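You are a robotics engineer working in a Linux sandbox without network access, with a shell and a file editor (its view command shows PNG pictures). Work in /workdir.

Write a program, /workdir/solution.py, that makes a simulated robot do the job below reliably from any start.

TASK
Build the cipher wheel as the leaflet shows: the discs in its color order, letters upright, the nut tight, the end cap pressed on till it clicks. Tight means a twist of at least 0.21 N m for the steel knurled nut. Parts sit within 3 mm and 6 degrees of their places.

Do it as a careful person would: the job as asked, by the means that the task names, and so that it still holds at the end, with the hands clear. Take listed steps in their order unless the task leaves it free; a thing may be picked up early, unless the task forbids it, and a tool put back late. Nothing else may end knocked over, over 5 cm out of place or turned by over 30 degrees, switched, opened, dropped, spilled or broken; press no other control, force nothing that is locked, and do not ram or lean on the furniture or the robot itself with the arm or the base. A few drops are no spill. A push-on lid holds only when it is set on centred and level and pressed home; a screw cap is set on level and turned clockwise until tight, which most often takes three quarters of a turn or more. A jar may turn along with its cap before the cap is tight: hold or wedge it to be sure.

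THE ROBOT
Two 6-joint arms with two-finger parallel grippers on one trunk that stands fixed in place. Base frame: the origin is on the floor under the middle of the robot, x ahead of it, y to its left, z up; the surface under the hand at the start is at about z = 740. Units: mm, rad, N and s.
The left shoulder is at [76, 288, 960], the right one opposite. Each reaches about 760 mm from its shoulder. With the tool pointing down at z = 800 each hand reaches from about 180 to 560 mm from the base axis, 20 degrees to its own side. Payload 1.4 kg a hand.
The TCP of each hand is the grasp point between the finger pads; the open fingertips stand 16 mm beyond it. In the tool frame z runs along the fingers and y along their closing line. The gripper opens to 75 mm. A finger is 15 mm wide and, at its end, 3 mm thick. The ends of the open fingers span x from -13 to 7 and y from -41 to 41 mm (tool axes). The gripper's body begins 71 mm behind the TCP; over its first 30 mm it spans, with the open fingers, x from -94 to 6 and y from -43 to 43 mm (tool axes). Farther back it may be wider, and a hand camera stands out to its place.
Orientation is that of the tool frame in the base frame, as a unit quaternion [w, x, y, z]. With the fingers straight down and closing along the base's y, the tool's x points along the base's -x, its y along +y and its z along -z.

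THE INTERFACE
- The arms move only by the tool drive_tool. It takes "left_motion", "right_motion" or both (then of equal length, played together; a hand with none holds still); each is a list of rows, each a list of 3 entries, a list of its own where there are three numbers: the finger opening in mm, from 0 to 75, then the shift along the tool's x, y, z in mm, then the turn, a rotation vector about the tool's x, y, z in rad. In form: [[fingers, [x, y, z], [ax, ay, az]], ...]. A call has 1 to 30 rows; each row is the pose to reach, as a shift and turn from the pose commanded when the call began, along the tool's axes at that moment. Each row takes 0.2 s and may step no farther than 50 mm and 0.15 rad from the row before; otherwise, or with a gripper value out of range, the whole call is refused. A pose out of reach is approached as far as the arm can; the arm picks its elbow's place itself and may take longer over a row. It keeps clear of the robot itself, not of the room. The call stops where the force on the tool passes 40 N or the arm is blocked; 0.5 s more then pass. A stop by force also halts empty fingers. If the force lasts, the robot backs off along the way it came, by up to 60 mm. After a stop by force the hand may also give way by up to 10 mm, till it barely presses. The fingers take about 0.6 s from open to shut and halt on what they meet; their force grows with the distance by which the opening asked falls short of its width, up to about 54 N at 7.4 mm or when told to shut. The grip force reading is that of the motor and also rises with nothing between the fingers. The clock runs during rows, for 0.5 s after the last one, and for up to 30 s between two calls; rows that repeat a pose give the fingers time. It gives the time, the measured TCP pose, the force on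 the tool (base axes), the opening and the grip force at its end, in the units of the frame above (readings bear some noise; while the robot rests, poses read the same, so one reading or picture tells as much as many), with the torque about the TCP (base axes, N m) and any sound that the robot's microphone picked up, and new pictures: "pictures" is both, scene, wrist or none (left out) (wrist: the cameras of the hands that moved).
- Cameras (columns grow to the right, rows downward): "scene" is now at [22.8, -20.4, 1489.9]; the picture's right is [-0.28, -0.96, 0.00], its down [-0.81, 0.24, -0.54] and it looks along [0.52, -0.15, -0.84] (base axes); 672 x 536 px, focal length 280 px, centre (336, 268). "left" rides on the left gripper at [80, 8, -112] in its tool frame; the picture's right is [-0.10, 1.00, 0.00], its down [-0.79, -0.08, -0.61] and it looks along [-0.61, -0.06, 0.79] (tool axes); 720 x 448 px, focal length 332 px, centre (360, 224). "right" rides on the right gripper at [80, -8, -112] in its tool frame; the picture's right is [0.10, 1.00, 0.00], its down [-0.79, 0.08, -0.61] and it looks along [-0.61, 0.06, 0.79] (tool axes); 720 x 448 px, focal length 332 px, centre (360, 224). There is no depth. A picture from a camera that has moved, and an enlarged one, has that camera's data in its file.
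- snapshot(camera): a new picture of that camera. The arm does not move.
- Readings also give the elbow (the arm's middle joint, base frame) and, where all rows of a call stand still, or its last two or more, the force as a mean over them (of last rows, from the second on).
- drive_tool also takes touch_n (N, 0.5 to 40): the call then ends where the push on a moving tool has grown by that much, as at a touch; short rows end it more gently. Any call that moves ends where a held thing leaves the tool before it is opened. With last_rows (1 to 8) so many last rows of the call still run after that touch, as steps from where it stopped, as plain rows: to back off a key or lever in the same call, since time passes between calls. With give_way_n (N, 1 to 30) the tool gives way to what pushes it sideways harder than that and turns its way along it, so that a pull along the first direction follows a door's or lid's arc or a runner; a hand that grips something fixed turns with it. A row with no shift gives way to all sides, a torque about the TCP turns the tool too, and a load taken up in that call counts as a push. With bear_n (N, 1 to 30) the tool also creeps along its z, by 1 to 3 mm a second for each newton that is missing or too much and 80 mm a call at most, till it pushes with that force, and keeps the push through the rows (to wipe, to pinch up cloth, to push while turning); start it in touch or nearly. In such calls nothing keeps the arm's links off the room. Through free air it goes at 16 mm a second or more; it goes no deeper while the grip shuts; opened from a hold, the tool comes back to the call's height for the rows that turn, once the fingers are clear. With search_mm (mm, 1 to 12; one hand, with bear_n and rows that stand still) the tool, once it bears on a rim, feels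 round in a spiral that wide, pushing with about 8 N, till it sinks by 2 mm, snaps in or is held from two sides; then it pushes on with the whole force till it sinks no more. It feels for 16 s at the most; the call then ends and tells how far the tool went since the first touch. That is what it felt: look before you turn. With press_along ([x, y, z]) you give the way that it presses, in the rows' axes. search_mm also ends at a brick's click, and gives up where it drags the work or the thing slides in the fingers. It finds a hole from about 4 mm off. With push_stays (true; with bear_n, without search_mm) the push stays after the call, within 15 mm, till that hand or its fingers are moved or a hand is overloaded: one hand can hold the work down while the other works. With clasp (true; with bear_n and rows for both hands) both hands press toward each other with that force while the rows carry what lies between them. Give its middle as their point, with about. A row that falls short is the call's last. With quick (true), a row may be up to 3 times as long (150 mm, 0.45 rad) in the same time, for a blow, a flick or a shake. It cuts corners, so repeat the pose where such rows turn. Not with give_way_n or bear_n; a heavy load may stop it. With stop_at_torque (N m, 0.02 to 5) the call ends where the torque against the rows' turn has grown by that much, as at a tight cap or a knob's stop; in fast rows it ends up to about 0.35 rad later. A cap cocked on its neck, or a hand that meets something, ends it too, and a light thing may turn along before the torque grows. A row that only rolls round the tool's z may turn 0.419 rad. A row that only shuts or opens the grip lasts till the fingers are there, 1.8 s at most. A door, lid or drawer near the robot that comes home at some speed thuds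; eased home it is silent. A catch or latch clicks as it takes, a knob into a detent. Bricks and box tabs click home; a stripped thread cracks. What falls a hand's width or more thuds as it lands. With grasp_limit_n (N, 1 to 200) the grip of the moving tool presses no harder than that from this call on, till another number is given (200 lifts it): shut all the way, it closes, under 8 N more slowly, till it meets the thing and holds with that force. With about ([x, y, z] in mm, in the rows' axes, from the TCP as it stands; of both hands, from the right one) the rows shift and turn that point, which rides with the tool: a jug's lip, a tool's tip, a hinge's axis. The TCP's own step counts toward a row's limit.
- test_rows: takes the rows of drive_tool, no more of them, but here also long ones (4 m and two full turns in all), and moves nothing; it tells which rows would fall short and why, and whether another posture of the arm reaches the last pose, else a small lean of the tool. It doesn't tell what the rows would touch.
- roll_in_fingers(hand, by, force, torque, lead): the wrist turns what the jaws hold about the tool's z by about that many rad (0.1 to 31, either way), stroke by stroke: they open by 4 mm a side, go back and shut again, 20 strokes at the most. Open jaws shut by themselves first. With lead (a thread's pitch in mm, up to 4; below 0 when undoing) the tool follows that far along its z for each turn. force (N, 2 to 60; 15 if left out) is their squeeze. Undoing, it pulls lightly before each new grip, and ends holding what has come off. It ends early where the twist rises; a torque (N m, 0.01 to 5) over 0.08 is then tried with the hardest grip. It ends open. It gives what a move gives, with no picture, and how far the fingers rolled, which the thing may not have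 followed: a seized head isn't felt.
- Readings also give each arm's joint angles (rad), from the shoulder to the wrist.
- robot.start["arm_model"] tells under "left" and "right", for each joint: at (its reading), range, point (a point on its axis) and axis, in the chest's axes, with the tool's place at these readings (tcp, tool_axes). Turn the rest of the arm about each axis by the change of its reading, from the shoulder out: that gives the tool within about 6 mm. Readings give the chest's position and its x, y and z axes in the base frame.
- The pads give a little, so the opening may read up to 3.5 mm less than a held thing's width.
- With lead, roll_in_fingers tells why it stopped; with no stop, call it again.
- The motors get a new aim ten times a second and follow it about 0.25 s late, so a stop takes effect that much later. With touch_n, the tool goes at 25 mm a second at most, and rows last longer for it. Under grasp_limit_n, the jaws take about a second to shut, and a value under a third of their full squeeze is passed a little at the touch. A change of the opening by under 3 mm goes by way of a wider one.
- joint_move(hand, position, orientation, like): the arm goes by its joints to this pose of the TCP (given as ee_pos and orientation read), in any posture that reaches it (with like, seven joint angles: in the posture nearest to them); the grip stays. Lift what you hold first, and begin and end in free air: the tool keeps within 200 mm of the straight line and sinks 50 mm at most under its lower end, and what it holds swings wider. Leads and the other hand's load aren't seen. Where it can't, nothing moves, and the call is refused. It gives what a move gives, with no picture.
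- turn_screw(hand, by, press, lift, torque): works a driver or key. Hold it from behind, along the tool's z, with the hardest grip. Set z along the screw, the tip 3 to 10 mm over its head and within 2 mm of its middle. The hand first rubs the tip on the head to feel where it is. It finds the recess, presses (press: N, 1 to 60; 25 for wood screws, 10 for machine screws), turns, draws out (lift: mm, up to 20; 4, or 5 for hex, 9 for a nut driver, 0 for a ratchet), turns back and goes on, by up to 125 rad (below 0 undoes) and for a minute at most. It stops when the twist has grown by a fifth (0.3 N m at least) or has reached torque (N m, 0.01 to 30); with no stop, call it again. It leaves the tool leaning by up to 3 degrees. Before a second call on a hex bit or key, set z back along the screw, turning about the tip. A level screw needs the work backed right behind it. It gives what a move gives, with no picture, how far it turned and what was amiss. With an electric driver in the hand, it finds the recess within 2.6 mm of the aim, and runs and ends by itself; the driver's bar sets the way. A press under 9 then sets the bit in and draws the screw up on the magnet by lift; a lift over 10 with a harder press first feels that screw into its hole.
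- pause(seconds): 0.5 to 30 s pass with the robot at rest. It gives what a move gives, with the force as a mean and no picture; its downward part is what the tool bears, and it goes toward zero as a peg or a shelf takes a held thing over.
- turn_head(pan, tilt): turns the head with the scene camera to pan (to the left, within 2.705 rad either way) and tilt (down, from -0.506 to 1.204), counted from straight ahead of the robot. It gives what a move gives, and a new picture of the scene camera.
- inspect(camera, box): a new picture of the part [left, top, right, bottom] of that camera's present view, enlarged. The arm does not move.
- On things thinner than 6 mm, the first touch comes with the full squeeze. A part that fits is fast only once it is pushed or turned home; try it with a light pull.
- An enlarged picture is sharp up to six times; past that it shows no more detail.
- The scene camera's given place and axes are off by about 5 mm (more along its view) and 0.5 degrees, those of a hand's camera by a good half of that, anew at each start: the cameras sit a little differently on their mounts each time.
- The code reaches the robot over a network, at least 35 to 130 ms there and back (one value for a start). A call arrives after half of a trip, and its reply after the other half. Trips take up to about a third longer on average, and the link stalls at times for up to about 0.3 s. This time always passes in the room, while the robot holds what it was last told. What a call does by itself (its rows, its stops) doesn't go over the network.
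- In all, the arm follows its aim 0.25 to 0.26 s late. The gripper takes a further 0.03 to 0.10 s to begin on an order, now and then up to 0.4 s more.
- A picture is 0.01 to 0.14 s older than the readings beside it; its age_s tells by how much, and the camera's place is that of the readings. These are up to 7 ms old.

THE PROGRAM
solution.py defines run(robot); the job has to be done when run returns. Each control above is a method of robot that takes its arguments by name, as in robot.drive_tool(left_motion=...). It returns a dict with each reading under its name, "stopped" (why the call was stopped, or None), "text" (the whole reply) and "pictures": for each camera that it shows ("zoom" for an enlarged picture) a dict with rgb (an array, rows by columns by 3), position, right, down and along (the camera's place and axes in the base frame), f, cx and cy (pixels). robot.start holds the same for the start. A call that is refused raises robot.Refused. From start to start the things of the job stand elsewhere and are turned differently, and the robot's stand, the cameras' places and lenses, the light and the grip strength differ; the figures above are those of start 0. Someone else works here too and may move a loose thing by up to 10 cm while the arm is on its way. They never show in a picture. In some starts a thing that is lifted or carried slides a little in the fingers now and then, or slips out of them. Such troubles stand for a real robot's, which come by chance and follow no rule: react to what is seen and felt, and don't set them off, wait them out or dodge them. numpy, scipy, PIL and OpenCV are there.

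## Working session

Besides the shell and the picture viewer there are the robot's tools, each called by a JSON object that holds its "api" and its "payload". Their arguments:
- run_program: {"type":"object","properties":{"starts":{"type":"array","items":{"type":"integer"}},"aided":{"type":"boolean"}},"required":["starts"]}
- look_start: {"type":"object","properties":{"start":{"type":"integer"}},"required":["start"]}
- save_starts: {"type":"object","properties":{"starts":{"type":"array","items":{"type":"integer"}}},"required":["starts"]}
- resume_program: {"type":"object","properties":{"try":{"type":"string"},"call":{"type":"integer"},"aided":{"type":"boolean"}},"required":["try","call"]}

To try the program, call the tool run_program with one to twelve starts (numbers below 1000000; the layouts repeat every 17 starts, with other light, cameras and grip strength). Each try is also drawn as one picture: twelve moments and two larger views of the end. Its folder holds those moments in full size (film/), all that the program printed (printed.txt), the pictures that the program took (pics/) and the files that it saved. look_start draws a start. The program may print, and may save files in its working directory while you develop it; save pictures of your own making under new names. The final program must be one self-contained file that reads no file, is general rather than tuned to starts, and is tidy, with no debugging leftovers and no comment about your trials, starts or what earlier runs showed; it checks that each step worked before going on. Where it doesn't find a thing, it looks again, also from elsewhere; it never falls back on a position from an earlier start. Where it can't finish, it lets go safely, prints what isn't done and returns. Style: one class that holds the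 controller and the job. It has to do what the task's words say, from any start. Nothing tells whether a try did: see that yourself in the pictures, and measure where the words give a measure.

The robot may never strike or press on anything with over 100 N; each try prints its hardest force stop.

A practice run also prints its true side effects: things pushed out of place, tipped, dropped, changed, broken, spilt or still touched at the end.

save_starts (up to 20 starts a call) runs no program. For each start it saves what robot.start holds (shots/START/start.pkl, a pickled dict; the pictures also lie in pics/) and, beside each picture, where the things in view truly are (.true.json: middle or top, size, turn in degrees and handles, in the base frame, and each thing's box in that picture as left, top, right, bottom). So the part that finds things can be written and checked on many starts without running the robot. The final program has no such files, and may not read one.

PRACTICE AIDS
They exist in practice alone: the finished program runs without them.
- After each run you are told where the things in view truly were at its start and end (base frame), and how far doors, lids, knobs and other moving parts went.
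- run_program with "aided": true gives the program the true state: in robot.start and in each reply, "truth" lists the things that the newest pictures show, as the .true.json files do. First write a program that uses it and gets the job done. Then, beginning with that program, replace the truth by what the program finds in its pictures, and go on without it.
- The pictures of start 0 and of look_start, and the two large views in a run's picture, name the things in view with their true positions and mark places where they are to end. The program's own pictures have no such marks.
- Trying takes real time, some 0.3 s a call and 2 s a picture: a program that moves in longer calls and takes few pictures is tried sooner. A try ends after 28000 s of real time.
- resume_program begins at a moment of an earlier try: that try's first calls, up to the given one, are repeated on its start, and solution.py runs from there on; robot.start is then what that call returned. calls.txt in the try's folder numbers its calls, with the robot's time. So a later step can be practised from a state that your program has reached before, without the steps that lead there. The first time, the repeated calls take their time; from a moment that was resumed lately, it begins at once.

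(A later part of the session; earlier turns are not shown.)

{"api": "run_program", "payload": {"starts": [4000,4001,4002,4003,4004,4005], "aided": true}}

```text
start 4000: the program ran to its end; ended at 93 s after 39 calls; force stops 0; side effects: none; picture: runs/039_start4000/film.png
truly, at the start (base frame, mm): green iron foot middle [388.0, 24.0, 810.0], turned -125.0 degrees; blue cipher disc middle [357.0, -122.0, 746.0], turned 87.0 degrees; yellow cipher disc middle [488.0, 286.0, 746.0], turned 118.0 degrees; red cipher disc middle [330.0, 156.0, 746.0], turned 178.0 degrees; white cipher disc middle [504.0, 59.0, 746.0], turned 157.0 degrees; purple cipher disc middle [495.0, 187.0, 746.0], turned -7.0 degrees; orange cipher disc middle [287.0, -97.0, 746.0], turned 172.0 degrees; teal cipher disc middle [397.0, 153.0, 746.0], turned -86.0 degrees; brass post middle [447.0, -115.0, 799.0], turned 68.0 degrees; brass post middle [430.0, -160.0, 799.0], turned 68.0 degrees; maple bridge middle [276.0, 41.0, 745.0], turned 102.0 degrees; steel knurled nut middle [326.0, 308.0, 747.0], turned 136.0 degrees; white end cap middle [358.0, 237.0, 750.0], turned 29.0 degrees; post holder middle [438.0, -137.0, 748.0], turned -112.0 degrees; brass thumb nut middle [375.0, 344.0, 747.0], turned 90.0 degrees; cipher leaflet middle [387.0, -421.0, 873.0], turned -92.0 degrees
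truly, at the end (base frame, mm): green iron foot middle [388.0, 24.0, 810.0], turned -125.0 degrees; blue cipher disc middle [357.0, -122.0, 746.0], turned 87.0 degrees; yellow cipher disc middle [488.0, 286.0, 746.0], turned 118.0 degrees; red cipher disc middle [330.0, 156.0, 746.0], turned 178.0 degrees; white cipher disc middle [504.0, 59.0, 746.0], turned 157.0 degrees; purple cipher disc middle [495.0, 187.0, 746.0], turned -7.0 degrees; orange cipher disc middle [287.0, -97.0, 746.0], turned 172.0 degrees; teal cipher disc middle [397.0, 153.0, 746.0], turned -86.0 degrees; brass post middle [447.0, -115.0, 799.0], turned 68.0 degrees; brass post middle [430.0, -160.0, 799.0], turned 68.0 degrees; maple bridge middle [276.0, 41.0, 745.0], turned 102.0 degrees; steel knurled nut middle [326.0, 308.0, 747.0], turned 136.0 degrees; white end cap middle [388.0, 24.0, 881.0], turned 64.0 degrees; cipher leaflet middle [387.0, -421.0, 873.0], turned -92.0 degrees; red stamp handle middle [310.0, 520.0, 768.0], turned -90.0 degrees; brass thumb nut middle [355.0, 398.0, 747.0], turned 90.0 degrees
Trying to press on the end cap: the end cap has slipped out of the fingers.
The cipher wheel is built.

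start 4001: the program ran to its end; ended at 151 s after 67 calls; force stops 0; side effects: none; picture: runs/039_start4001/film.png
truly, at the start (base frame, mm): green iron foot middle [520.0, -6.0, 810.0], turned -62.0 degrees; blue cipher disc middle [329.0, -223.0, 746.0], turned 96.0 degrees; yellow cipher disc middle [515.0, 191.0, 746.0], turned -105.0 degrees; red cipher disc middle [537.0, 305.0, 746.0], turned 106.0 degrees; white cipher disc middle [337.0, -151.0, 746.0], turned -89.0 degrees; purple cipher disc middle [491.0, 111.0, 746.0], turned 12.0 degrees; orange cipher disc middle [456.0, -204.0, 746.0], turned -94.0 degrees; teal cipher disc middle [395.0, 230.0, 746.0], turned -109.0 degrees; brass post middle [517.0, -132.0, 799.0], turned 101.0 degrees; brass post middle [526.0, -179.0, 799.0], turned 101.0 degrees; maple bridge middle [371.0, -27.0, 745.0], turned 98.0 degrees; steel knurled nut middle [390.0, 82.0, 747.0], turned 177.0 degrees; white end cap middle [324.0, -53.0, 750.0], turned -22.0 degrees; brass thumb nut middle [425.0, 294.0, 747.0], turned 90.0 degrees; brass thumb nut middle [405.0, 348.0, 747.0], turned 90.0 degrees; letter block middle [480.0, 340.0, 756.0], turned -87.0 degrees
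truly, at the end (base frame, mm): green iron foot middle [448.0, -17.0, 810.0], turned -62.0 degrees; blue cipher disc middle [329.0, -223.0, 746.0], turned 96.0 degrees; yellow cipher disc middle [515.0, 191.0, 746.0], turned -105.0 degrees; red cipher disc middle [537.0, 305.0, 746.0], turned 106.0 degrees; white cipher disc middle [337.0, -151.0, 746.0], turned -89.0 degrees; purple cipher disc middle [491.0, 111.0, 746.0], turned 12.0 degrees; orange cipher disc middle [456.0, -204.0, 746.0], turned -94.0 degrees; teal cipher disc middle [395.0, 230.0, 746.0], turned -109.0 degrees; brass post middle [517.0, -132.0, 799.0], turned 101.0 degrees; brass post middle [526.0, -179.0, 799.0], turned 101.0 degrees; maple bridge middle [338.0, 24.0, 745.0], turned 97.0 degrees; steel knurled nut middle [390.0, 82.0, 747.0], turned 177.0 degrees; white end cap middle [448.0, -17.0, 881.0], turned -35.0 degrees; red stamp handle middle [360.0, 470.0, 768.0], turned -90.0 degrees; cipher leaflet middle [437.0, -477.0, 873.0], turned -90.0 degrees; letter block middle [375.0, 600.0, 756.0], turned -90.0 degrees
truly, parts that move: crayon case lid turns from 0 (shut) to 115 (open) degrees: -0 at the start, -0 to -0 on the way, -0 at the end; hole punch lever turns from 0 (shut) to 27 (open) degrees: -0 at the start, -0 to -0 on the way, -0 at the end
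Trying to press on the end cap: the end cap has slipped out of the fingers.
Trying to press on the end cap: the end cap has to be grasped anew.
The cipher wheel is built.

start 4002: the program ran to its end; ended at 127 s after 57 calls; force stops 0; side effects: none; picture: runs/039_start4002/film.png
truly, at the start (base frame, mm): green iron foot middle [472.0, 4.0, 810.0], turned -88.0 degrees; blue cipher disc middle [462.0, -209.0, 746.0], turned 77.0 degrees; yellow cipher disc middle [512.0, 237.0, 746.0], turned 107.0 degrees; red cipher disc middle [426.0, 193.0, 746.0], turned -29.0 degrees; white cipher disc middle [408.0, -107.0, 746.0], turned 87.0 degrees; purple cipher disc middle [555.0, 2.0, 746.0], turned 93.0 degrees; orange cipher disc middle [352.0, -203.0, 746.0], turned -24.0 degrees; teal cipher disc middle [418.0, 116.0, 746.0], turned 100.0 degrees; brass post middle [554.0, -98.0, 799.0], turned 108.0 degrees; brass post middle [569.0, -144.0, 799.0], turned 108.0 degrees; maple bridge middle [351.0, 20.0, 745.0], turned 38.0 degrees; steel knurled nut middle [568.0, 135.0, 747.0], turned 138.0 degrees; white end cap middle [365.0, 213.0, 750.0], turned 125.0 degrees; brass thumb nut middle [425.0, 294.0, 747.0], turned 90.0 degrees; brass thumb nut middle [405.0, 348.0, 747.0], turned 90.0 degrees; letter block middle [480.0, 340.0, 756.0], turned -87.0 degrees
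truly, at the end (base frame, mm): green iron foot middle [412.0, 7.0, 810.0], turned -89.0 degrees; blue cipher disc middle [462.0, -209.0, 746.0], turned 77.0 degrees; yellow cipher disc middle [512.0, 237.0, 746.0], turned 107.0 degrees; red cipher disc middle [426.0, 193.0, 746.0], turned -29.0 degrees; white cipher disc middle [408.0, -107.0, 746.0], turned 87.0 degrees; purple cipher disc middle [555.0, 2.0, 746.0], turned 93.0 degrees; orange cipher disc middle [352.0, -203.0, 746.0], turned -24.0 degrees; teal cipher disc middle [417.0, 117.0, 746.0], turned 99.0 degrees; brass post middle [554.0, -98.0, 799.0], turned 108.0 degrees; brass post middle [569.0, -144.0, 799.0], turned 108.0 degrees; maple bridge middle [351.0, 293.0, 745.0], turned -1.0 degrees; steel knurled nut middle [568.0, 135.0, 747.0], turned 138.0 degrees; white end cap middle [412.0, 7.0, 881.0], turned 172.0 degrees; cipher leaflet middle [414.0, -481.0, 873.0], turned -91.0 degrees; red stamp handle middle [360.0, 470.0, 768.0], turned -90.0 degrees; brass thumb nut middle [405.0, 348.0, 747.0], turned 90.0 degrees
Trying to press on the end cap: the end cap has slipped out of the fingers.
The cipher wheel is built.

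start 4003: the program ran to its end; ended at 333 s after 118 calls; force stops 0; side effects: cipher knob on the floor; picture: runs/039_start4003/film.png
truly, at the start (base frame, mm): green iron foot middle [567.0, -45.0, 810.0], turned -52.0 degrees; blue cipher disc middle [373.0, -86.0, 746.0], turned 165.0 degrees; yellow cipher disc middle [587.0, 189.0, 746.0], turned 124.0 degrees; red cipher disc middle [410.0, -182.0, 746.0], turned 79.0 degrees; white cipher disc middle [412.0, -260.0, 746.0], turned -95.0 degrees; purple cipher disc middle [612.0, 75.0, 746.0], turned 151.0 degrees; orange cipher disc middle [493.0, -217.0, 746.0], turned 103.0 degrees; teal cipher disc middle [424.0, 87.0, 746.0], turned -13.0 degrees; brass post middle [606.0, -164.0, 799.0], turned 71.0 degrees; brass post middle [590.0, -209.0, 799.0], turned 71.0 degrees; maple bridge middle [453.0, -83.0, 745.0], turned -101.0 degrees; steel knurled nut middle [518.0, 60.0, 747.0], turned -94.0 degrees; white end cap middle [441.0, 145.0, 750.0], turned -76.0 degrees; brass thumb nut middle [475.0, 244.0, 747.0], turned 90.0 degrees; brass thumb nut middle [455.0, 298.0, 747.0], turned 90.0 degrees; post holder middle [598.0, -187.0, 748.0], turned -109.0 degrees
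truly, at the end (base frame, mm): green iron foot middle [457.0, -23.0, 810.0], turned -51.0 degrees; blue cipher disc middle [373.0, -86.0, 746.0], turned 165.0 degrees; yellow cipher disc middle [587.0, 189.0, 746.0], turned 124.0 degrees; red cipher disc middle [410.0, -182.0, 746.0], turned 79.0 degrees; white cipher disc middle [412.0, -260.0, 746.0], turned -95.0 degrees; purple cipher disc middle [612.0, 75.0, 746.0], turned 151.0 degrees; orange cipher disc middle [493.0, -217.0, 746.0], turned 103.0 degrees; teal cipher disc middle [424.0, 87.0, 746.0], turned -13.0 degrees; brass post middle [606.0, -164.0, 799.0], turned 71.0 degrees; brass post middle [590.0, -209.0, 799.0], turned 71.0 degrees; maple bridge middle [506.0, -140.0, 745.0], turned -159.0 degrees; steel knurled nut middle [518.0, 60.0, 747.0], turned -94.0 degrees; red stamp handle middle [410.0, 420.0, 768.0], turned -90.0 degrees; letter block middle [425.0, 550.0, 756.0], turned -90.0 degrees; cipher leaflet middle [481.0, -538.0, 873.0], turned -89.0 degrees; letter frame middle [474.0, 420.0, 765.0], turned -90.0 degrees
truly, parts that move: hole punch lever turns from 0 (shut) to 27 (open) degrees: -0 at the start, -0 to -0 on the way, -0 at the end; crayon case lid turns from 0 (shut) to 115 (open) degrees: -0 at the start, -0 to -0 on the way, -0 at the end
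Trying to press on the end cap: the end cap has slipped out of the fingers.
Trying to press on the end cap: the end cap does not stay in its place.
Trying to press on the end cap: the end cap does not stay in its place.
Trying to press on the end cap: the end cap is not where it was seen.
Trying to press on the end cap: the end cap does not stay in its place.
Trying to press on the end cap: the end cap does not stay in its place.
Trying to press on the end cap: the end cap does not stay in its place.
Not done: press on the end cap.

start 4004: the program ran to its end; ended at 104 s after 45 calls; force stops 0; side effects: none; picture: runs/039_start4004/film.png
truly, at the start (base frame, mm): green iron foot middle [477.0, 2.0, 810.0], turned 8.0 degrees; blue cipher disc middle [272.0, -180.0, 746.0], turned -93.0 degrees; yellow cipher disc middle [518.0, 212.0, 746.0], turned 65.0 degrees; red cipher disc middle [301.0, 163.0, 746.0], turned -120.0 degrees; white cipher disc middle [344.0, -171.0, 746.0], turned -86.0 degrees; purple cipher disc middle [519.0, 104.0, 746.0], turned -124.0 degrees; orange cipher disc middle [338.0, -84.0, 746.0], turned -169.0 degrees; teal cipher disc middle [374.0, 249.0, 746.0], turned 89.0 degrees; brass post middle [427.0, -119.0, 799.0], turned 80.0 degrees; brass post middle [419.0, -166.0, 799.0], turned 80.0 degrees; maple bridge middle [434.0, 147.0, 745.0], turned -98.0 degrees; steel knurled nut middle [264.0, 267.0, 747.0], turned 167.0 degrees; white end cap middle [492.0, 325.0, 750.0], turned 76.0 degrees; post holder middle [423.0, -142.0, 748.0], turned -100.0 degrees; brass thumb nut middle [375.0, 344.0, 747.0], turned 90.0 degrees; letter block middle [430.0, 390.0, 756.0], turned -87.0 degrees
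truly, at the end (base frame, mm): green iron foot middle [413.0, 15.0, 810.0], turned 7.0 degrees; blue cipher disc middle [272.0, -180.0, 746.0], turned -93.0 degrees; yellow cipher disc middle [518.0, 212.0, 746.0], turned 65.0 degrees; red cipher disc middle [301.0, 163.0, 746.0], turned -120.0 degrees; white cipher disc middle [344.0, -171.0, 746.0], turned -86.0 degrees; purple cipher disc middle [519.0, 104.0, 746.0], turned -124.0 degrees; orange cipher disc middle [338.0, -84.0, 746.0], turned -169.0 degrees; teal cipher disc middle [374.0, 249.0, 746.0], turned 89.0 degrees; brass post middle [427.0, -119.0, 799.0], turned 80.0 degrees; brass post middle [419.0, -166.0, 799.0], turned 80.0 degrees; maple bridge middle [434.0, 147.0, 745.0], turned -98.0 degrees; steel knurled nut middle [264.0, 267.0, 747.0], turned 167.0 degrees; white end cap middle [413.0, 15.0, 881.0], turned 32.0 degrees; cipher leaflet middle [396.0, -439.0, 873.0], turned -90.0 degrees; red stamp handle middle [310.0, 520.0, 768.0], turned -90.0 degrees; brass thumb nut middle [355.0, 398.0, 747.0], turned 90.0 degrees
truly, parts that move: crayon case lid turns from 0 (shut) to 115 (open) degrees: -0 at the start, -0 to -0 on the way, -0 at the end; hole punch lever turns from 0 (shut) to 27 (open) degrees: -0 at the start, -0 to -0 on the way, -0 at the end
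Trying to press on the end cap: the end cap has slipped out of the fingers.
The cipher wheel is built.

start 4005: the program ran to its end; ended at 165 s after 87 calls; force stops 0; side effects: none; picture: runs/039_start4005/film.png
truly, at the start (base frame, mm): green iron foot middle [485.0, -5.0, 810.0], turned -90.0 degrees; blue cipher disc middle [359.0, 86.0, 746.0], turned 117.0 degrees; yellow cipher disc middle [545.0, 227.0, 746.0], turned -164.0 degrees; red cipher disc middle [440.0, 115.0, 746.0], turned -176.0 degrees; white cipher disc middle [441.0, -136.0, 746.0], turned -129.0 degrees; purple cipher disc middle [549.0, 133.0, 746.0], turned -15.0 degrees; orange cipher disc middle [366.0, -170.0, 746.0], turned -14.0 degrees; teal cipher disc middle [370.0, 179.0, 746.0], turned 170.0 degrees; brass post middle [515.0, -133.0, 799.0], turned 84.0 degrees; brass post middle [510.0, -181.0, 799.0], turned 84.0 degrees; maple bridge middle [363.0, -25.0, 745.0], turned -132.0 degrees; steel knurled nut middle [557.0, 56.0, 747.0], turned -90.0 degrees; white end cap middle [366.0, 250.0, 750.0], turned -178.0 degrees; post holder middle [512.0, -157.0, 748.0], turned -96.0 degrees; brass thumb nut middle [425.0, 294.0, 747.0], turned 90.0 degrees; brass thumb nut middle [405.0, 348.0, 747.0], turned 90.0 degrees
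truly, at the end (base frame, mm): green iron foot middle [419.0, -19.0, 814.0], turned -88.0 degrees; blue cipher disc middle [359.0, 86.0, 746.0], turned 117.0 degrees; yellow cipher disc middle [545.0, 227.0, 746.0], turned -164.0 degrees; red cipher disc middle [440.0, 115.0, 746.0], turned -176.0 degrees; white cipher disc middle [441.0, -136.0, 746.0], turned -129.0 degrees; purple cipher disc middle [549.0, 133.0, 746.0], turned -15.0 degrees; orange cipher disc middle [366.0, -170.0, 746.0], turned -14.0 degrees; teal cipher disc middle [370.0, 179.0, 746.0], turned 170.0 degrees; brass post middle [515.0, -133.0, 799.0], turned 84.0 degrees; brass post middle [510.0, -181.0, 799.0], turned 84.0 degrees; maple bridge middle [340.0, -110.0, 745.0], turned -146.0 degrees; steel knurled nut middle [557.0, 56.0, 747.0], turned -90.0 degrees; white end cap middle [423.0, -17.0, 885.0], turned -74.0 degrees; red stamp handle middle [360.0, 470.0, 768.0], turned -90.0 degrees; cipher leaflet middle [436.0, -472.0, 873.0], turned -96.0 degrees; brass thumb nut middle [405.0, 348.0, 747.0], turned 90.0 degrees
truly, parts that move: crayon case lid turns from 0 (shut) to 115 (open) degrees: -0 at the start, -0 to -0 on the way, -0 at the end
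Trying to press on the end cap: the end cap has slipped out of the fingers.
The cipher wheel is built.
```

```bash
cd /workdir; grep -v "search_table\|showing\|require\|has_landed\|fetch\|== add" runs/039_start4005/log.txt | sed -e 's/  */ /g; s/ M \[[^]]*\]//' | cut -c1-150 | awk '$1>=20' | head -130
```

```text
 20 51.8 drive r 4 [361.8 -31. 786.9] gap 23.4 F [0.5, 0.0, -1.1] 
 20 51.8 fit_held m 0.52 q 0.68 d [-0.5 -0.2 -0.7] rot [0.6 0.3 0.4] 0.1s
 20 51.8 - put_down right
 20 51.8 put yaw (13, 838.2)
 20 51.8 put yaw (29, 291.5)
 20 51.8 put yaw (34, 0.3)
 21 54.0 drive r 6 [ 337.1 -115.5 787.4] gap 23.4 F [-0.6, 0.7, -0.4] 
 22 56.4 drive r 9 {'touch_n': 4} [ 337.6 -115. 757.1] gap 23.4 F [0.2, 0.3, 1.2] TOUCH row 9 
 22 56.4 - release right
 23 57.4 drive r 1 [ 337.6 -115. 757.1] gap 39.3 F [1.0, -0.1, -0.2] 
 24 58.8 drive r 4 [ 337.3 -116.5 798.5] gap 39.3 F [0.6, -0.1, -0.2] 
 24 58.8 locate maple m 0.81 q 0.88 d [ 0. -1.2 0.2] yaw -0.3 lean [0.3 0.6] 0.1s
 24 58.8 plan right cost 2.0 tilt 20 take yaw 40
 25 61.3 drive r 7 [480.7 -13. 866.1] gap 50.2 F [0.9, -0.1, 0.4] 
 25 61.3 locate_foot m 0.62 e 0.69 q 0.81 d [-0.2 2.3 -2.5] yaw 0.1 lean [ 0.2 -0.1] 0.8s
 25 61.3 - grasp right foot
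 26 62.9 drive r 1 [482.4 -10.3 861. ] gap 50.2 F [2.0, 1.0, -0.3] 
 27 64.5 drive r 5 {'touch_n': 4} [482. -9.4 840.1] gap 50.2 F [-0.6, -0.1, 0.9] 
 27 64.5 locate green m 0.62 q 0.79 d [ 0.1 0.1 -0.6] yaw 0.1 lean [-0.3 -0. ] 0.1s
 28 66.1 drive r 2 [480.5 -11.2 837.7] gap 7.8 F [-1.3, -0.7, 0.8] 
 29 67.7 drive r 5 [472.9 -17. 868.6] gap 7.8 F [-0.1, 0.6, -12.6] 
 29 67.7 - put_down right
 29 67.7 put yaw (40, 1.0)
 30 69.3 drive r 3 [411.1 -31.1 867.1] gap 7.8 F [1.7, 1.4, -13.6] 
 31 71.6 drive r 9 {'touch_n': 10} [416.2 -25.8 840.8] gap 7.8 F [0.4, 0.7, -2.8] TOUCH row 9 
 31 71.6 - release right
 32 73.0 drive r 1 [416.1 -25.8 840.8] gap 23.5 F [1.2, -0.7, -0.5] 
 33 74.6 drive r 5 [415.6 -25.6 902.5] gap 23.5 F [0.2, 0.3, -0.5] 
 33 74.6 locate_foot m 0.68 e 0.71 q 0.84 d [-5.7 -4.2 4.5] yaw 1.6 lean [3.4 2.1] 0.6s
 33 74.6 plan left cost 1.8 tilt 15 take yaw -10
 34 79.9 drive r 18 [ 158. -438.8 947.5] gap 23.5 F [-1.4, 1.9, -1.5] 
 35 83.4 drive l 13 [359.4 248.5 809.1] gap 40.1 F [-1.1, -0.2, 0.2] 
 35 83.4 locate white m 0.77 q 0.78 d [0.4 2.8 1.1] yaw 0.0 lean [-0. -0.1] 0.1s
 35 83.4 - grasp left end cap
 36 84.5 drive l 2 [360.9 251.8 787.4] gap 40.1 F [-0.8, 0.4, 1.1] 
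 37 86.8 drive l 8 {'touch_n': 4} [361.6 251. 758.1] gap 40.1 F [0.1, -0.3, 1.8] TOUCH row 8 
 37 86.8 locate white m 0.44 q 0.63 d [ 0.1 -2. 0. ] yaw -0.0 lean [ 0. -0.1] 0.1s
 38 88.3 drive l 2 [359.8 248.5 762.9] gap 14.9 F [-0.4, 0.1, 0.5] 
 39 89.7 drive l 4 [358.9 248.1 790.7] gap 14.9 F [0.7, -0.5, -1.2] 
 39 89.7 fit_held m 0.30 q 0.63 d [-0.5 0.1 0.2] rot [-0. -0.2 0. ] 0.1s
 39 89.7 put yaw (-41, 0.8)
 39 89.7 - peek left end cap
 39 89.7 EXP drop end cap 6 18
 40 94.3 drive l 18 [419.9 -16.8 923.1] gap 0.1 F [1.2, -1.1, 0.7] ['heard: thud']
 40 94.3 !! peek the end cap has slipped out of the fingers
 40 94.3 == back_off
 41 95.3 drive l 1 [419.8 -16.9 923.6] gap 8.2 F [-0.9, 0.5, 0.3] 
 42 96.5 drive l 3 [420.2 -16.7 949.3] gap 8.2 F [-2.3, 1.6, -1.4] 
 42 96.5 == survey
 43 100.4 drive l 15 [155.9 440.8 949.5] gap 8.2 F [-0.6, -1.1, -0.8] 
 46 101.5 plan left cost 6.8 tilt 0 take yaw -59
 47 109.1 drive l 18 [406.4 147.6 823.9] gap 39.7 F [0.2, -0.6, -0.3] 
 48 110.1 drive l 2 [407. 150. 808.2] gap 39.7 F [0.7, 0.5, 1.1] 
 48 110.1 locate_fallen_cap m 0.85 at [407.5 158.9 753.6] lean 0 dir -174 true [([408.0, 155.0, 750.0], 0, 159.0)] 0.7s
 48 110.1 - grasp left end cap
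 49 111.9 drive l 2 [404.5 156.2 788.8] gap 39.7 F [-0.1, -0.8, 0.6] 
 50 114.4 drive l 8 {'touch_n': 4} [404.3 156.4 755.9] gap 39.7 F [-0.6, -1.1, 0.6] TOUCH row 8 
 50 114.4 locate white m 0.81 q 0.80 d [ 0.3 -2.7 0.1] yaw 0.0 lean [-0.1 -0.1] 0.1s
 51 115.7 drive l 2 [404.6 154.4 761.2] gap 14.6 F [0.6, -0.5, 0.5] 
 52 117.1 drive l 4 [404.1 154.4 787.8] gap 14.6 F [0.5, -1.1, -1.2] 
 52 117.1 fit_held m 0.69 q 0.65 d [-1.8 0.3 -0.4] rot [ 0.1 -0.1 -0. ] 0.1s
 52 117.1 put yaw (68, 3.1)
 52 117.1 - peek left end cap
 53 121.7 drive l 18 [378.8 22.1 935. ] gap 14.6 F [0.0, 1.0, -0.4] 
 54 123.7 drive l 6 [417.8 -24.2 920.4] gap 14.6 F [-1.5, 1.9, -1.2] 
 54 123.7 fit_held m 0.36 q 0.63 d [-0.1 -0.2 0. ] rot [-0. -0.1 0. ] 0.1s
 54 123.7 locate_foot m 0.59 e 0.65 q 0.73 d [-2.9 -1.4 8.3] yaw 0.4 lean [2.6 0. ] 0.7s
 54 123.7 OVER est [ -0.5 7.4 151.4] true [ 1. 4. 156.] tilt 0 ERR [-2. 3.4 -4.6]
 54 123.7 - line_up left end cap
 55 125.7 drive l 3 [419.8 -31.6 917.3] gap 14.6 F [0.9, -0.9, 0.6] 
 55 125.7 fit_held m 0.42 q 0.61 d [-0.2 -0.2 0. ] rot [-0. -0.1 0. ] 0.1s
 55 125.7 locate_foot m 0.56 e 0.65 q 0.69 d [-0.4 1. -1. ] yaw -0.4 lean [ 0.1 -0. ] 0.1s
 55 125.7 OVER est [ 0.8 -0.7 149.2] true [ 3. -3. 153.] tilt 3 ERR [-2.2 2.3 -3.8]
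 56 127.0 drive l 2 [418.9 -29.8 915.6] gap 14.6 F [0.1, -0.5, -0.4] 
 56 127.0 fit_held m 0.45 q 0.63 d [-0.2 -0.2 0. ] rot [-0. -0.1 0. ] 0.1s
 56 127.0 locate_foot m 0.56 e 0.65 q 0.71 d [0.7 0.7 0.4] yaw 0.1 lean [-0. 0.] 0.1s
 56 127.0 OVER est [ -0.8 0.4 147.1] true [ 1. -2. 151.] tilt 3 ERR [-1.8 2.3 -3.9]
 56 127.0 - lower_in left end cap
 57 128.5 drive l 5 {'touch_n': 5} [418.7 -30.4 910.9] gap 14.6 F [-1.9, 1.4, -0.5] TOUCH row 4 
 58 129.7 drive l 4 {'touch_n': 9} [419.2 -31.9 909.1] gap 14.6 F [-1.2, 1.7, -1.2] TOUCH row 3 
 59 129.7 fit_held m 0.36 q 0.55 d [-0.1 -0.2 -0. ] rot [-0. -0.1 0. ] 0.1s
 59 129.7 locate_foot m 0.56 e 0.65 q 0.70 d [-1.2 -0.7 -0.1] yaw -0.1 lean [ 0. -0.] 0.1s
 59 129.7 OVER est [ 0.7 -1.3 140.7] true [ 2. -4. 145.] tilt 3 ERR [-1.4 2.8 -4.3]
 59 129.7 depth error [-0.1 -0.1 0.2]
 60 131.0 drive l 2 [417.9 -31.4 915.8] gap 14.6 F [-0.7, 1.7, -1.1] 
 60 131.0 - line_up left end cap
 61 132.0 drive l 2 [418.9 -31. 917.1] gap 14.6 F [-1.3, 0.9, -0.4] 
 61 132.0 fit_held m 0.42 q 0.62 d [-0.2 -0.2 0. ] rot [-0. -0.1 0. ] 0.1s
 61 132.0 locate_foot m 0.57 e 0.66 q 0.72 d [ 0.9 1.1 -0.4] yaw 0.1 lean [-0. 0.] 0.2s
 61 132.0 OVER est [ -0.5 -1.4 149.1] true [ 1. -4. 153.] tilt 3 ERR [-1.5 2.6 -3.9]
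 62 133.3 drive l 2 [418.7 -29.2 915.1] gap 14.6 F [0.3, -1.1, 0.1] 
 62 133.3 fit_held m 0.42 q 0.60 d [-0.2 -0.2 0. ] rot [-0. -0.1 0. ] 0.1s
 62 133.3 locate_foot m 0.57 e 0.66 q 0.70 d [1.1 0.8 0.1] yaw 0.2 lean [-0. 0.] 0.1s
 62 133.3 OVER est [ -1.8 -0.3 146.9] true [ 0. -3. 150.] tilt 3 ERR [-1.8 2.7 -3.1]
 63 134.5 drive l 2 [420.4 -29.2 916.9] gap 14.6 F [-0.9, 0.2, -0.4] 
 63 134.5 fit_held m 0.41 q 0.61 d [-0.2 -0.2 -0. ] rot [-0. -0.1 0. ] 0.1s
 63 134.5 locate_foot m 0.57 e 0.66 q 0.71 d [ 0.3 0. -0.3] yaw 0.1 lean [-0. 0.] 0.1s
 63 134.5 OVER est [ -0.2 -0.4 149.1] true [ 1. -3. 153.] tilt 3 ERR [-1.3 2.6 -3.9]
 63 134.5 - lower_in left end cap
 64 136.1 drive l 5 {'touch_n': 5} [419.8 -29.2 910.2] gap 14.6 F [-0.6, 0.9, -1.0] TOUCH row 3 
 65 137.3 drive l 4 {'touch_n': 9} [421.5 -30.7 909.9] gap 14.6 F [-0.5, 0.1, -1.1] TOUCH row 3 
 66 137.3 fit_held m 0.39 q 0.59 d [-0.1 -0.2 -0. ] rot [-0. -0.1 0. ] 0.1s
 66 137.3 locate_foot m 0.58 e 0.67 q 0.68 d [-1.6 -1.2 0.7] yaw -0.3 lean [ 0.1 -0. ] 0.2s
 66 137.3 OVER est [ 2.3 -1. 141.3] true [ 4. -3. 145.] tilt 3 ERR [-1.8 2.1 -3.7]
 66 137.3 depth error [-0.2 -0.4 0.8]
 67 138.7 drive l 2 [421.7 -30.1 916.8] gap 14.6 F [0.2, -1.1, 0.9] 
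 67 138.7 - line_up left end cap
 68 139.7 drive l 2 [421.5 -30. 916.5] gap 14.6 F [0.3, -0.2, 0.3] 
 68 139.7 fit_held m 0.45 q 0.63 d [-0.2 -0.2 0. ] rot [-0. -0.1 0. ] 0.1s
 68 139.7 locate_foot m 0.60 e 0.66 q 0.73 d [ 0. -0.2 -0.2] yaw 0.2 lean [0.1 0. ] 0.1s
 68 139.7 OVER est [ 2. 0. 148.1] true [ 4. -3. 152.] tilt 3 ERR [-2. 3.1 -3.9]
 69 140.9 drive l 2 [422.6 -30.6 916.8] gap 14.6 F [2.0, -2.3, -0.1] 
 69 140.9 fit_held m 0.42 q 0.62 d [-0.1 -0.2 0. ] rot [-0. -0.1 0. ] 0.1s
 69 140.9 locate_foot m 0.61 e 0.66 q 0.66 d [ 0.5 0.4 -0.8] yaw -0.2 lean [ 0.1 -0. ] 0.1s
 69 140.9 OVER est [ 2.5 -0.8 149.2] true [ 4. -3. 152.] tilt 3 ERR [-1.6 2.2 -2.8]
 69 140.9 - lower_in left end cap
 70 142.6 drive l 5 {'touch_n': 5} [421.7 -30.4 909.1] gap 14.6 F [2.3, -2.0, 2.4] TOUCH row 4 
 71 143.9 drive l 4 {'touch_n': 9} [421.6 -30.9 908.7] gap 14.6 F [1.1, -0.2, 1.0] TOUCH row 4 
 72 143.9 fit_held m 0.38 q 0.59 d [-0.1 -0.2 -0. ] rot [-0. -0.1 0. ] 0.1s
 72 143.9 locate_foot m 0.59 e 0.66 q 0.72 d [-0.9 -0.1 0.4] yaw -0.1 lean [-0. 0.1] 0.2s
 72 143.9 OVER est [ 2.5 -1.2 140.7] true [ 4. -3. 144.] tilt 3 ERR [-1.6 1.9 -3.3]
 72 143.9 depth error [-0.1 -0.1 0.2]
 73 145.2 drive l 2 [421.2 -30.5 916.6] gap 14.6 F [-1.8, 1.4, -0.7] 
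 73 145.2 - line_up left end cap
 74 146.2 drive l 2 [415.4 -29.3 914.3] gap 14.6 F [0.9, -1.9, 0.5] 
 74 146.2 fit_held m 0.43 q 0.59 d [-0.2 -0.2 -0. ] rot [-0. -0.1 0. ] 0.1s
 74 146.2 locate_foot m 0.58 e 0.66 q 0.74 d [ 0.2 -0.5 1.2] yaw 0.4 lean [0. 0.] 0.1s
 74 146.2 OVER est [ -4.1 1.2 145.1] true [ -2. -1. 149.] tilt 3 ERR [-2.1 2.2 -3.9]
 75 147.5 drive l 2 [417. -30.7 917.4] gap 14.6 F [-2.0, 1.6, -0.3] 
 75 147.5 fit_held m 0.39 q 0.59 d [-0.2 -0.2 -0. ] rot [-0. -0.1 0. ] 0.1s
```

View /workdir/runs/039_start4005/film.png

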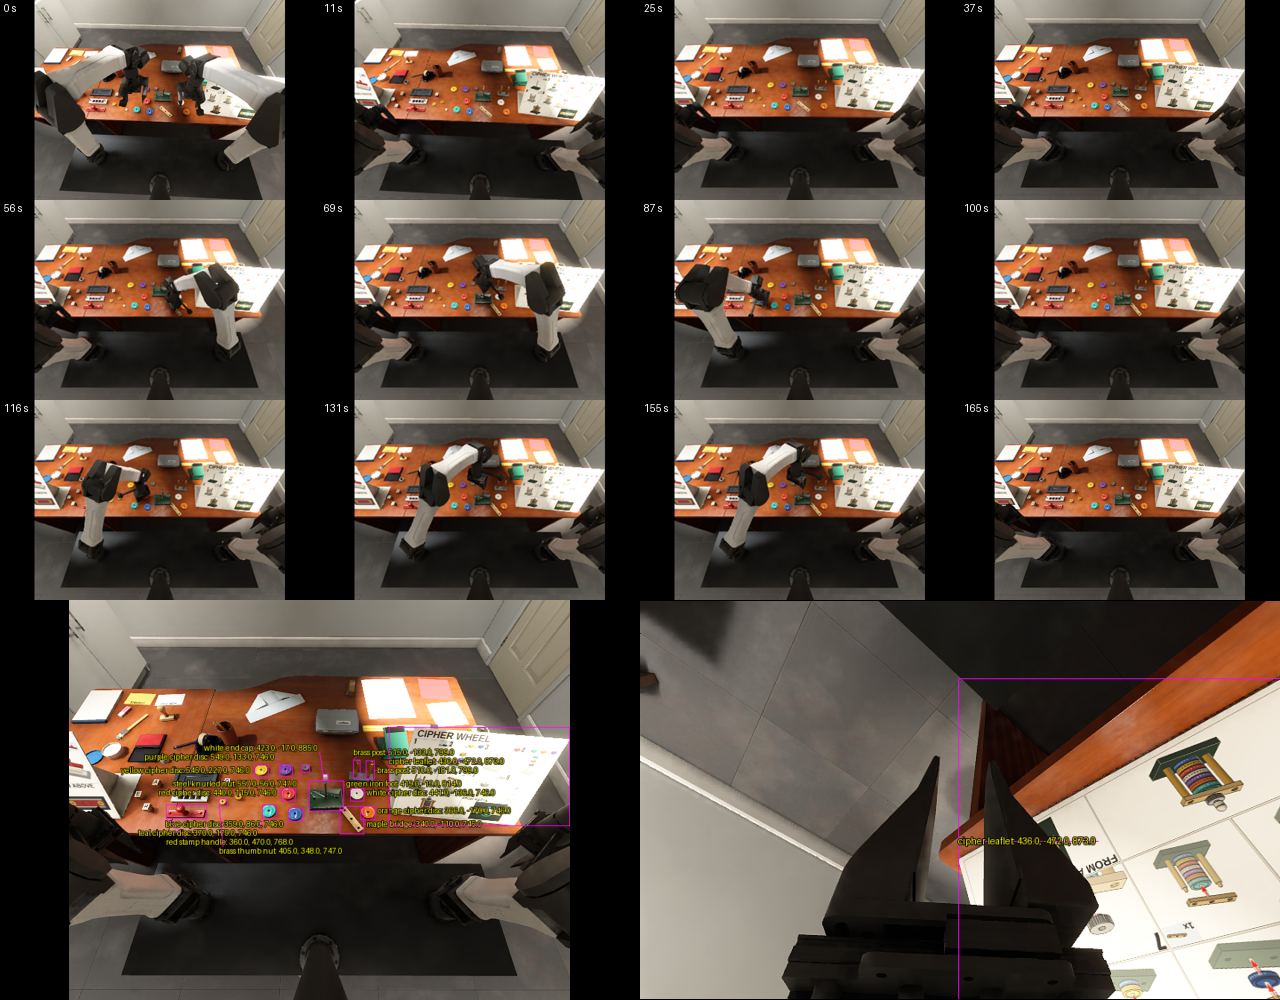

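```bash
cd /workdir && ls && wc -l src/*.py && grep -n "def " src/e_job.py | head -120
```

```text
__pycache__
dev
mk.sh
pics
runs
shots
solution.py
solution_v11.py
src
src_v0
src_v1
src_v10
src_v11
src_v2
src_v3
src_v4
src_v5
src_v6
src_v7
src_v8
src_v9
start0
tools
view
    89 src/a_head.py
   348 src/b_vision.py
   318 src/c_find.py
   176 src/d_plan.py
  1077 src/e_job.py
   148 src/z_dev.py
  2156 total
17:def make_thing(name, solids, width=0.0, opening=0.0, tip=0.0, seat=0.0, **more):
34:def first_good(plans):
45:    def __init__(self, robot):
68:    def update_models(self):
74:    def loose_things(self):
80:    def arm_with(self, part):
83:    def nearer_arm(self, point):
86:    def slot_place(self, slot):
89:    def place_of(self, part):
92:    def is_toppled(self, part):
95:    def seat_of(self, part, height):
98:    def obstacles(self, without=None):
106:    def in_the_open(self, points):
110:    def table_spots(self, spacing):
113:    def likely(self, origins, thing):
124:    def lies_flat(self, thing, place):
132:    def give_up_slots(self):
140:    def set_place(self, thing, seen, earlier):
150:    def tool(self, arm):
155:    def pose(self, arm):
158:    def gap(self, arm):
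161:    def held_place(self, arm):
164:    def drive(self, arm, rows, look=False, **options):
179:    def move(self, arm, *corners, opening=None, then=None, speed=40, look=False, **options):
201:    def travel(self, arm, goal, opening=None, look=True):
207:    def go_round(self, arm, goal, opening, look):
212:    def park(self, arm):
225:    def feel_down(self, arm, depth, force, look=False):
231:    def set_fingers(self, arm, opening, look=False, **options):
236:    def survey(self):
267:    def look_over_table(self, pan):
281:    def update_clutter(self):
288:    def zoom(self, points, factor=3.2):
299:    def hand_view(self, arm, doubt=0.7):
317:    def plain_hand_view(self, arm):
326:    def sight(self, arm, thing, reach, lean=None):
334:        def convinces(place, least):
356:    def glance(self, arm, thing, rise):
363:    def note(self, arm, view, thing, seen, turn):
373:    def viewpoint(self, arm, point, unrest=0.0):
385:    def look_at(self, point, unrest=0.0):
391:    def require(self, thing):
410:    def hide_lookalikes(self, view, thing):
416:    def candidates(self, view, part, origins):
426:    def is_taken(self, thing, place):
434:    def shows_seated(self, arm, part, reach):
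441:    def confirm_seated(self, part, arm=None):
455:    def measure_errors(self, arm):
472:    def calibrate(self):
486:    def is_directed(self, part, place):
490:    def holds(self, arm, part, place, rise, opening, offset):
502:    def unrest(self, count):
506:    def plan_transfer(self, part, target, rise, tilts=(-1, 1)):
527:    def plan_relay(self, part, site):
531:    def plan_assembly(self, part):
537:    def free_places(self, part, carrier, site):
553:    def plan_site(self):
582:    def take(self, part, planner):
596:    def grasp_pose(self, part, plan):
602:    def check_grip(self, arm, part):
606:    def close_in(self, arm, part, plan):
613:        def height():
633:    def grasp(self, arm, part, plan):
651:    def upright_tilt(self, arm):
656:    def holds_by_top(self, arm):
659:    def holds_well(self, arm):
662:    def airy_poses(self, arm, height, tilts):
680:    def swivel(self, arm):
705:    def right_post(self, arm):
718:    def carrying_pose(self, arm, target, yaw):
726:    def plan_putting(self, arm, target, rise):
740:    def release(self, arm, rise):
745:    def put_down(self, arm, targets):
763:    def lay_down(self, arm):
774:    def relay(self, part, site):
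781:    def peek(self, arm, part, plan):
793:    def line_up(self, arm, part, yaw, offset):
810:    def lower_in(self, arm, part, slack):
820:    def sighting_error(self, arm, part):
833:    def insert(self, arm, part, plan):
847:    def press_cap(self, arm):
856:    def get_ready(self):
874:    def fetch(self, part):
900:    def has_landed_well(self, part):
907:    def add(self, part):
919:    def order_posts(self):
933:    def choose_top(self, post):
935:        def cost(place):
942:    def stroke_poses(self, yaws, tilts):
945:    def plan_strokes(self):
964:    def turn_about_axle(self, plan, angle, opening, **options):
970:    def open_round_nut(self, plan, yaw):
976:    def tighten(self):
1008:    def twist_tight(self, plan):
1027:    def back_off(self):
1037:    def empty_hands(self):
1044:    def withdraw(self):
1049:    def attempt(self, title, action, tries):
1065:    def build(self):
1076:def run(robot):
```

```bash
cd /workdir && cat src/d_plan.py
```

```text
# ---------------------------------------------------------------- planning

def axes_of(poses):
    return Rotation.from_euler("ZXY", poses[..., [3, 5, 4]] * [1, 1, -1]).as_matrix() * [-1, 1, -1]


def raised(poses, height):
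    return poses + np.r_[0, 0, height, 0, 0, 0]


def tip_height(pose):
    return pose[2] + (FINGERTIPS @ axes_of(pose)[2]).min() - TABLE


def shoulder_of(arm):
    return np.array([60, 300 * arm.side, 960]) + arm.shift


def radius_of(arm, points):
    return np.linalg.norm((points - shoulder_of(arm))[..., :2], axis=-1)


def bearing_of(arm, point):
    x, y, _ = point - shoulder_of(arm)
    return math.atan2(y, x)


def pose_of(arm, tool):
    yaw, side, tilt = Rotation.from_matrix(tool.axes * [-1, 1, -1]).as_euler("ZXY") * [1, 1, -1]
    bearing = bearing_of(arm, tool.origin)
    return np.r_[tool.origin, bearing + wrapped(yaw - bearing), tilt, side]


def reach_margin(arm, poses):
    """How far the poses are from the joints' limits and from the robot's body; below zero they are out of reach."""
    upper, fore, crank = 264.0, math.hypot(245, 60), math.atan2(60, 245)
    axes = arm.lean.T @ axes_of(poses)
    x, _, z = np.moveaxis(axes, -1, 0)
    wrist = poses[:, :3] - shoulder_of(arm) - 166.3 * z - 44 * x
    radius, outward = np.hypot(wrist[:, 0], wrist[:, 1]), unit(wrist * [1, 1, 0])
    pitch = np.arctan2(-z[:, 2], (z * outward).sum(1))
    out, up = radius - 20 - 74 * np.cos(pitch), wrist[:, 2] + 74 * np.sin(pitch)
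    span = np.hypot(out, up)
    shoulder = np.arctan2(out, up) - corner_angle(upper, span, fore)
    elbow = math.pi + crank - corner_angle(upper, fore, span)
    under = -outward * np.sin(pitch)[:, None] - UP * np.cos(pitch)[:, None]
    roll = np.arctan2((np.cross(under, x) * z).sum(1), (under * x).sum(1))
    angles = np.minimum.reduce([1.536 - abs(pitch + math.pi / 2 - shoulder - elbow), 2.059 - abs(roll), 3.054 - elbow])
    hand = poses[:, None, :3] + HAND @ np.swapaxes(axes, 1, 2)
    stand = (hand - arm.shift - [STAND_FRONT, 0, STAND_TOP])[..., [0, 2]].max(2).min(1)
    column = np.maximum(((hand - shoulder_of(arm)) * outward[:, None]).sum(2) - 55, hand[..., 2] - 1030).min(1)
    near = np.minimum(radius_of(arm, poses[:, :3]) - 150, poses[:, 0] - arm.shift[0] - 135)
    return np.minimum.reduce([505 - span, 200 * angles, near, stand, column])


def clearance(poses, obstacles, opening, held=(), grip=None):
    """For each pose, the least distance from the obstacle points to the hand and to the solids that it holds."""
    load = np.linalg.norm(grip.origin) + math.hypot(*held[0].size) if held else 0
    near = (obstacles > np.r_[poses[:, :2].min(0) - 230, poses[:, 2].min() - max(80, load + 30)]).all(1)
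    near &= (obstacles[:, :2] < poses[:, :2].max(0) + 230).all(1)
    axes = np.float32(axes_of(poses))
    local = np.float32(obstacles[near]) @ axes - np.float32(poses[:, None, :3]) @ axes
    x, y, z = local[..., 0], abs(local[..., 1]), local[..., 2]
    close = np.nonzero((abs(x) < 140) & (y < max(95, load)) & (z < max(45, load + 30)))
    x, y, z = x[close], y[close], z[close]
    finger_front = np.minimum(0.67 * z - 18.5, 1.5 * z + 13)
    finger_side = opening / 2 + np.maximum(6.2 - 0.2 * z, 2.5 - 0.46 * z)
    distances = [
        box_distance(np.maximum(0.8 * (finger_front - x), x - 7), np.maximum(opening / 2 - y, y - finger_side),
                     abs(z + 25) - 41),
        box_distance(abs(x + 43) - 51, y - 45, abs(z + 163) - 97),
        box_distance(abs(x - 59) - 53, y - 32, abs(z + 122) - 28)]
    if held:
        local = np.float32(to_local(grip, local[close]))
        distances += [solid_distance(solid, local) for solid in held]
    room = np.full(len(poses), 99, np.float32)
    np.minimum.at(room, close[0], np.minimum.reduce(distances))
    return room


def holding_poses(point, yaws, tilts, pad=PAD):
    """Tool poses, by tilt and yaw, with the pads on the upright through the point and the fingertips level with it."""
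    angles = grid(tilts, yaws)
    poses = np.c_[np.zeros((len(angles), 3)), angles[:, ::-1], np.zeros(len(angles))]
    axes = axes_of(poses)
    poses[:, :3] = point - axes @ pad * [1, 1, 0] - (axes[:, 2] @ FINGERTIPS.T).min(1)[:, None] * UP
    return poses


def gripping_poses(part, place, yaws, tilts, offset):
    """Tool poses, by tilt and yaw, that hold the part at that place, ahead of its middle by the offset."""
    axis = place.axes[:, 2]
    points = to_world(place, np.outer(np.cos(np.subtract(yaws, yaw_of(place))), [offset, 0, 0]) + part.tip * UP)
    points += 6.5 * (1 - axis[2]) * (axis - UP)
    return holding_poses(np.tile(points, (len(tilts), 1)), yaws, tilts)


def holding_costs(arm, poses, rise, opening, obstacles, tilt_counts=True):
    """What speaks against coming down by rise to each pose: the arm's limits, the tilt and things close by."""
    margin = np.minimum(reach_margin(arm, poses), reach_margin(arm, raised(poses, rise)))
    roll = wrapped(poses[:, 3] - bearing_of(arm, poses[:, :3].mean(0)))
    costs = 3 * shortfall(margin, 25) + 0.3 * roll ** 2
    costs += tilt_counts * (poses[:, 4] / np.where(poses[:, 4] < 0, 0.12, 0.35)) ** 2
    possible = margin > 3
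    if possible.any():
        room = np.min([clearance(raised(poses[possible], z), obstacles, opening) for z in (0, rise / 2, rise)], axis=0)
        costs[possible] += 10 * shortfall(room, 12) + 20 * shortfall(room, 4)
    return np.where(possible, costs, np.inf)


def viewing_costs(poses, point):
    """What speaks against looking at the point from each pose: the robot's stand may be in the way."""
    margin = past_stand(poses[:, :3] + axes_of(poses) @ CAMERA, point)
    return np.where(margin > 4, 10 * shortfall(margin, 22), np.inf)


def stride(steps):
    """The length of steps between poses, with turns counted as the time that they take."""
    return np.maximum(np.linalg.norm(steps[..., :3], axis=-1), 320 * np.linalg.norm(steps[..., 3:], axis=-1))


def route_points(start, goal, scatter, random):
    """Poses to pass through: straight above the way, scattered about it, and up or back from its ends."""
    shares = np.r_[np.repeat([0, 0.3, 0.7, 1], 4), random.random(100)][:, None]
    vias = start + shares * (goal - start)
    vias[:, 2] = max(start[2], goal[2]) + np.r_[np.tile([0, 30, 70, 120], 4), 170 * random.random(100) ** 2 - 40]
    vias[:, 2] = np.maximum(vias[:, 2], min(start[2], goal[2]))
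    vias[16:, [0, 1, 3]] += random.normal(size=(100, 3)) * [scatter, scatter, scatter / 400]
    exits = [end + np.r_[length * way, 0, 0, 0] for end in (start, goal) for length in (50, 110)
             for way in (UP, -axes_of(end)[:, 2])]
    return np.vstack([vias, *exits])


def plan_route(arm, start, goal, opening, obstacles, random):
    """Up to two poses on the way from start to goal that keep the way short, within reach and clear of things."""
    held = arm.held.solids if arm.held else ()

    def cost_of(first, last):
        length = stride(last - first)
        poses = np.linspace(first, last, int(length / 14) + 2)
        room = clearance(poses, obstacles, arm.held.width if held else opening, held, arm.grip)
        trouble = 30 * shortfall(room, 28) + 200 * shortfall(room, 6) + 100 * shortfall(reach_margin(arm, poses), 5)
        return length * (1 + trouble.mean())

    routes = [(cost_of(start, goal), [])]
    if routes[0][0] < 1.1 * stride(goal - start) + 10:
        return []
    for scatter in (60, 90, 120):
        vias = route_points(start, goal, scatter, random)
        vias = vias[reach_margin(arm, vias) > 0]
        outward = np.array([cost_of(start, via) for via in vias])
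        inward = np.array([cost_of(via, goal) for via in vias])
        routes += [(cost + 10, [via]) for cost, via in zip(outward + inward, vias)]
        firsts, seconds = np.argsort(outward + stride(goal - vias)), np.argsort(inward + stride(vias - start))
        for i, k in product(firsts[:9], seconds[:9]):
            routes.append((outward[i] + cost_of(vias[i], vias[k]) + inward[k] + 20, [vias[i], vias[k]]))
        cost, best = min(routes, key=lambda route: route[0])
        if cost < 2 * stride(goal - start) + 600:
            break
    return best


def eased(corners, speed):
    """Poses one row apart through the corners, slow at both ends and at sharp bends."""
    poses, steps = [], np.diff(corners, axis=0)
    bends = (unit(steps[:-1, :3]) * unit(steps[1:, :3])).sum(1) < 0.85
    for corner, step, slow_in, slow_out in zip(corners, steps, np.r_[True, bends], np.r_[bends, True]):
        for count in range(1, 100):
            pace = np.ones(count)
            pace[0], pace[-1] = (0.5 if slow_in else 1), (0.4 if slow_out else 1)
            if pace.sum() * speed >= stride(step):
                break
        poses += [corner + share * step for share in np.cumsum(pace) / pace.sum()]
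    return np.array(poses)
```

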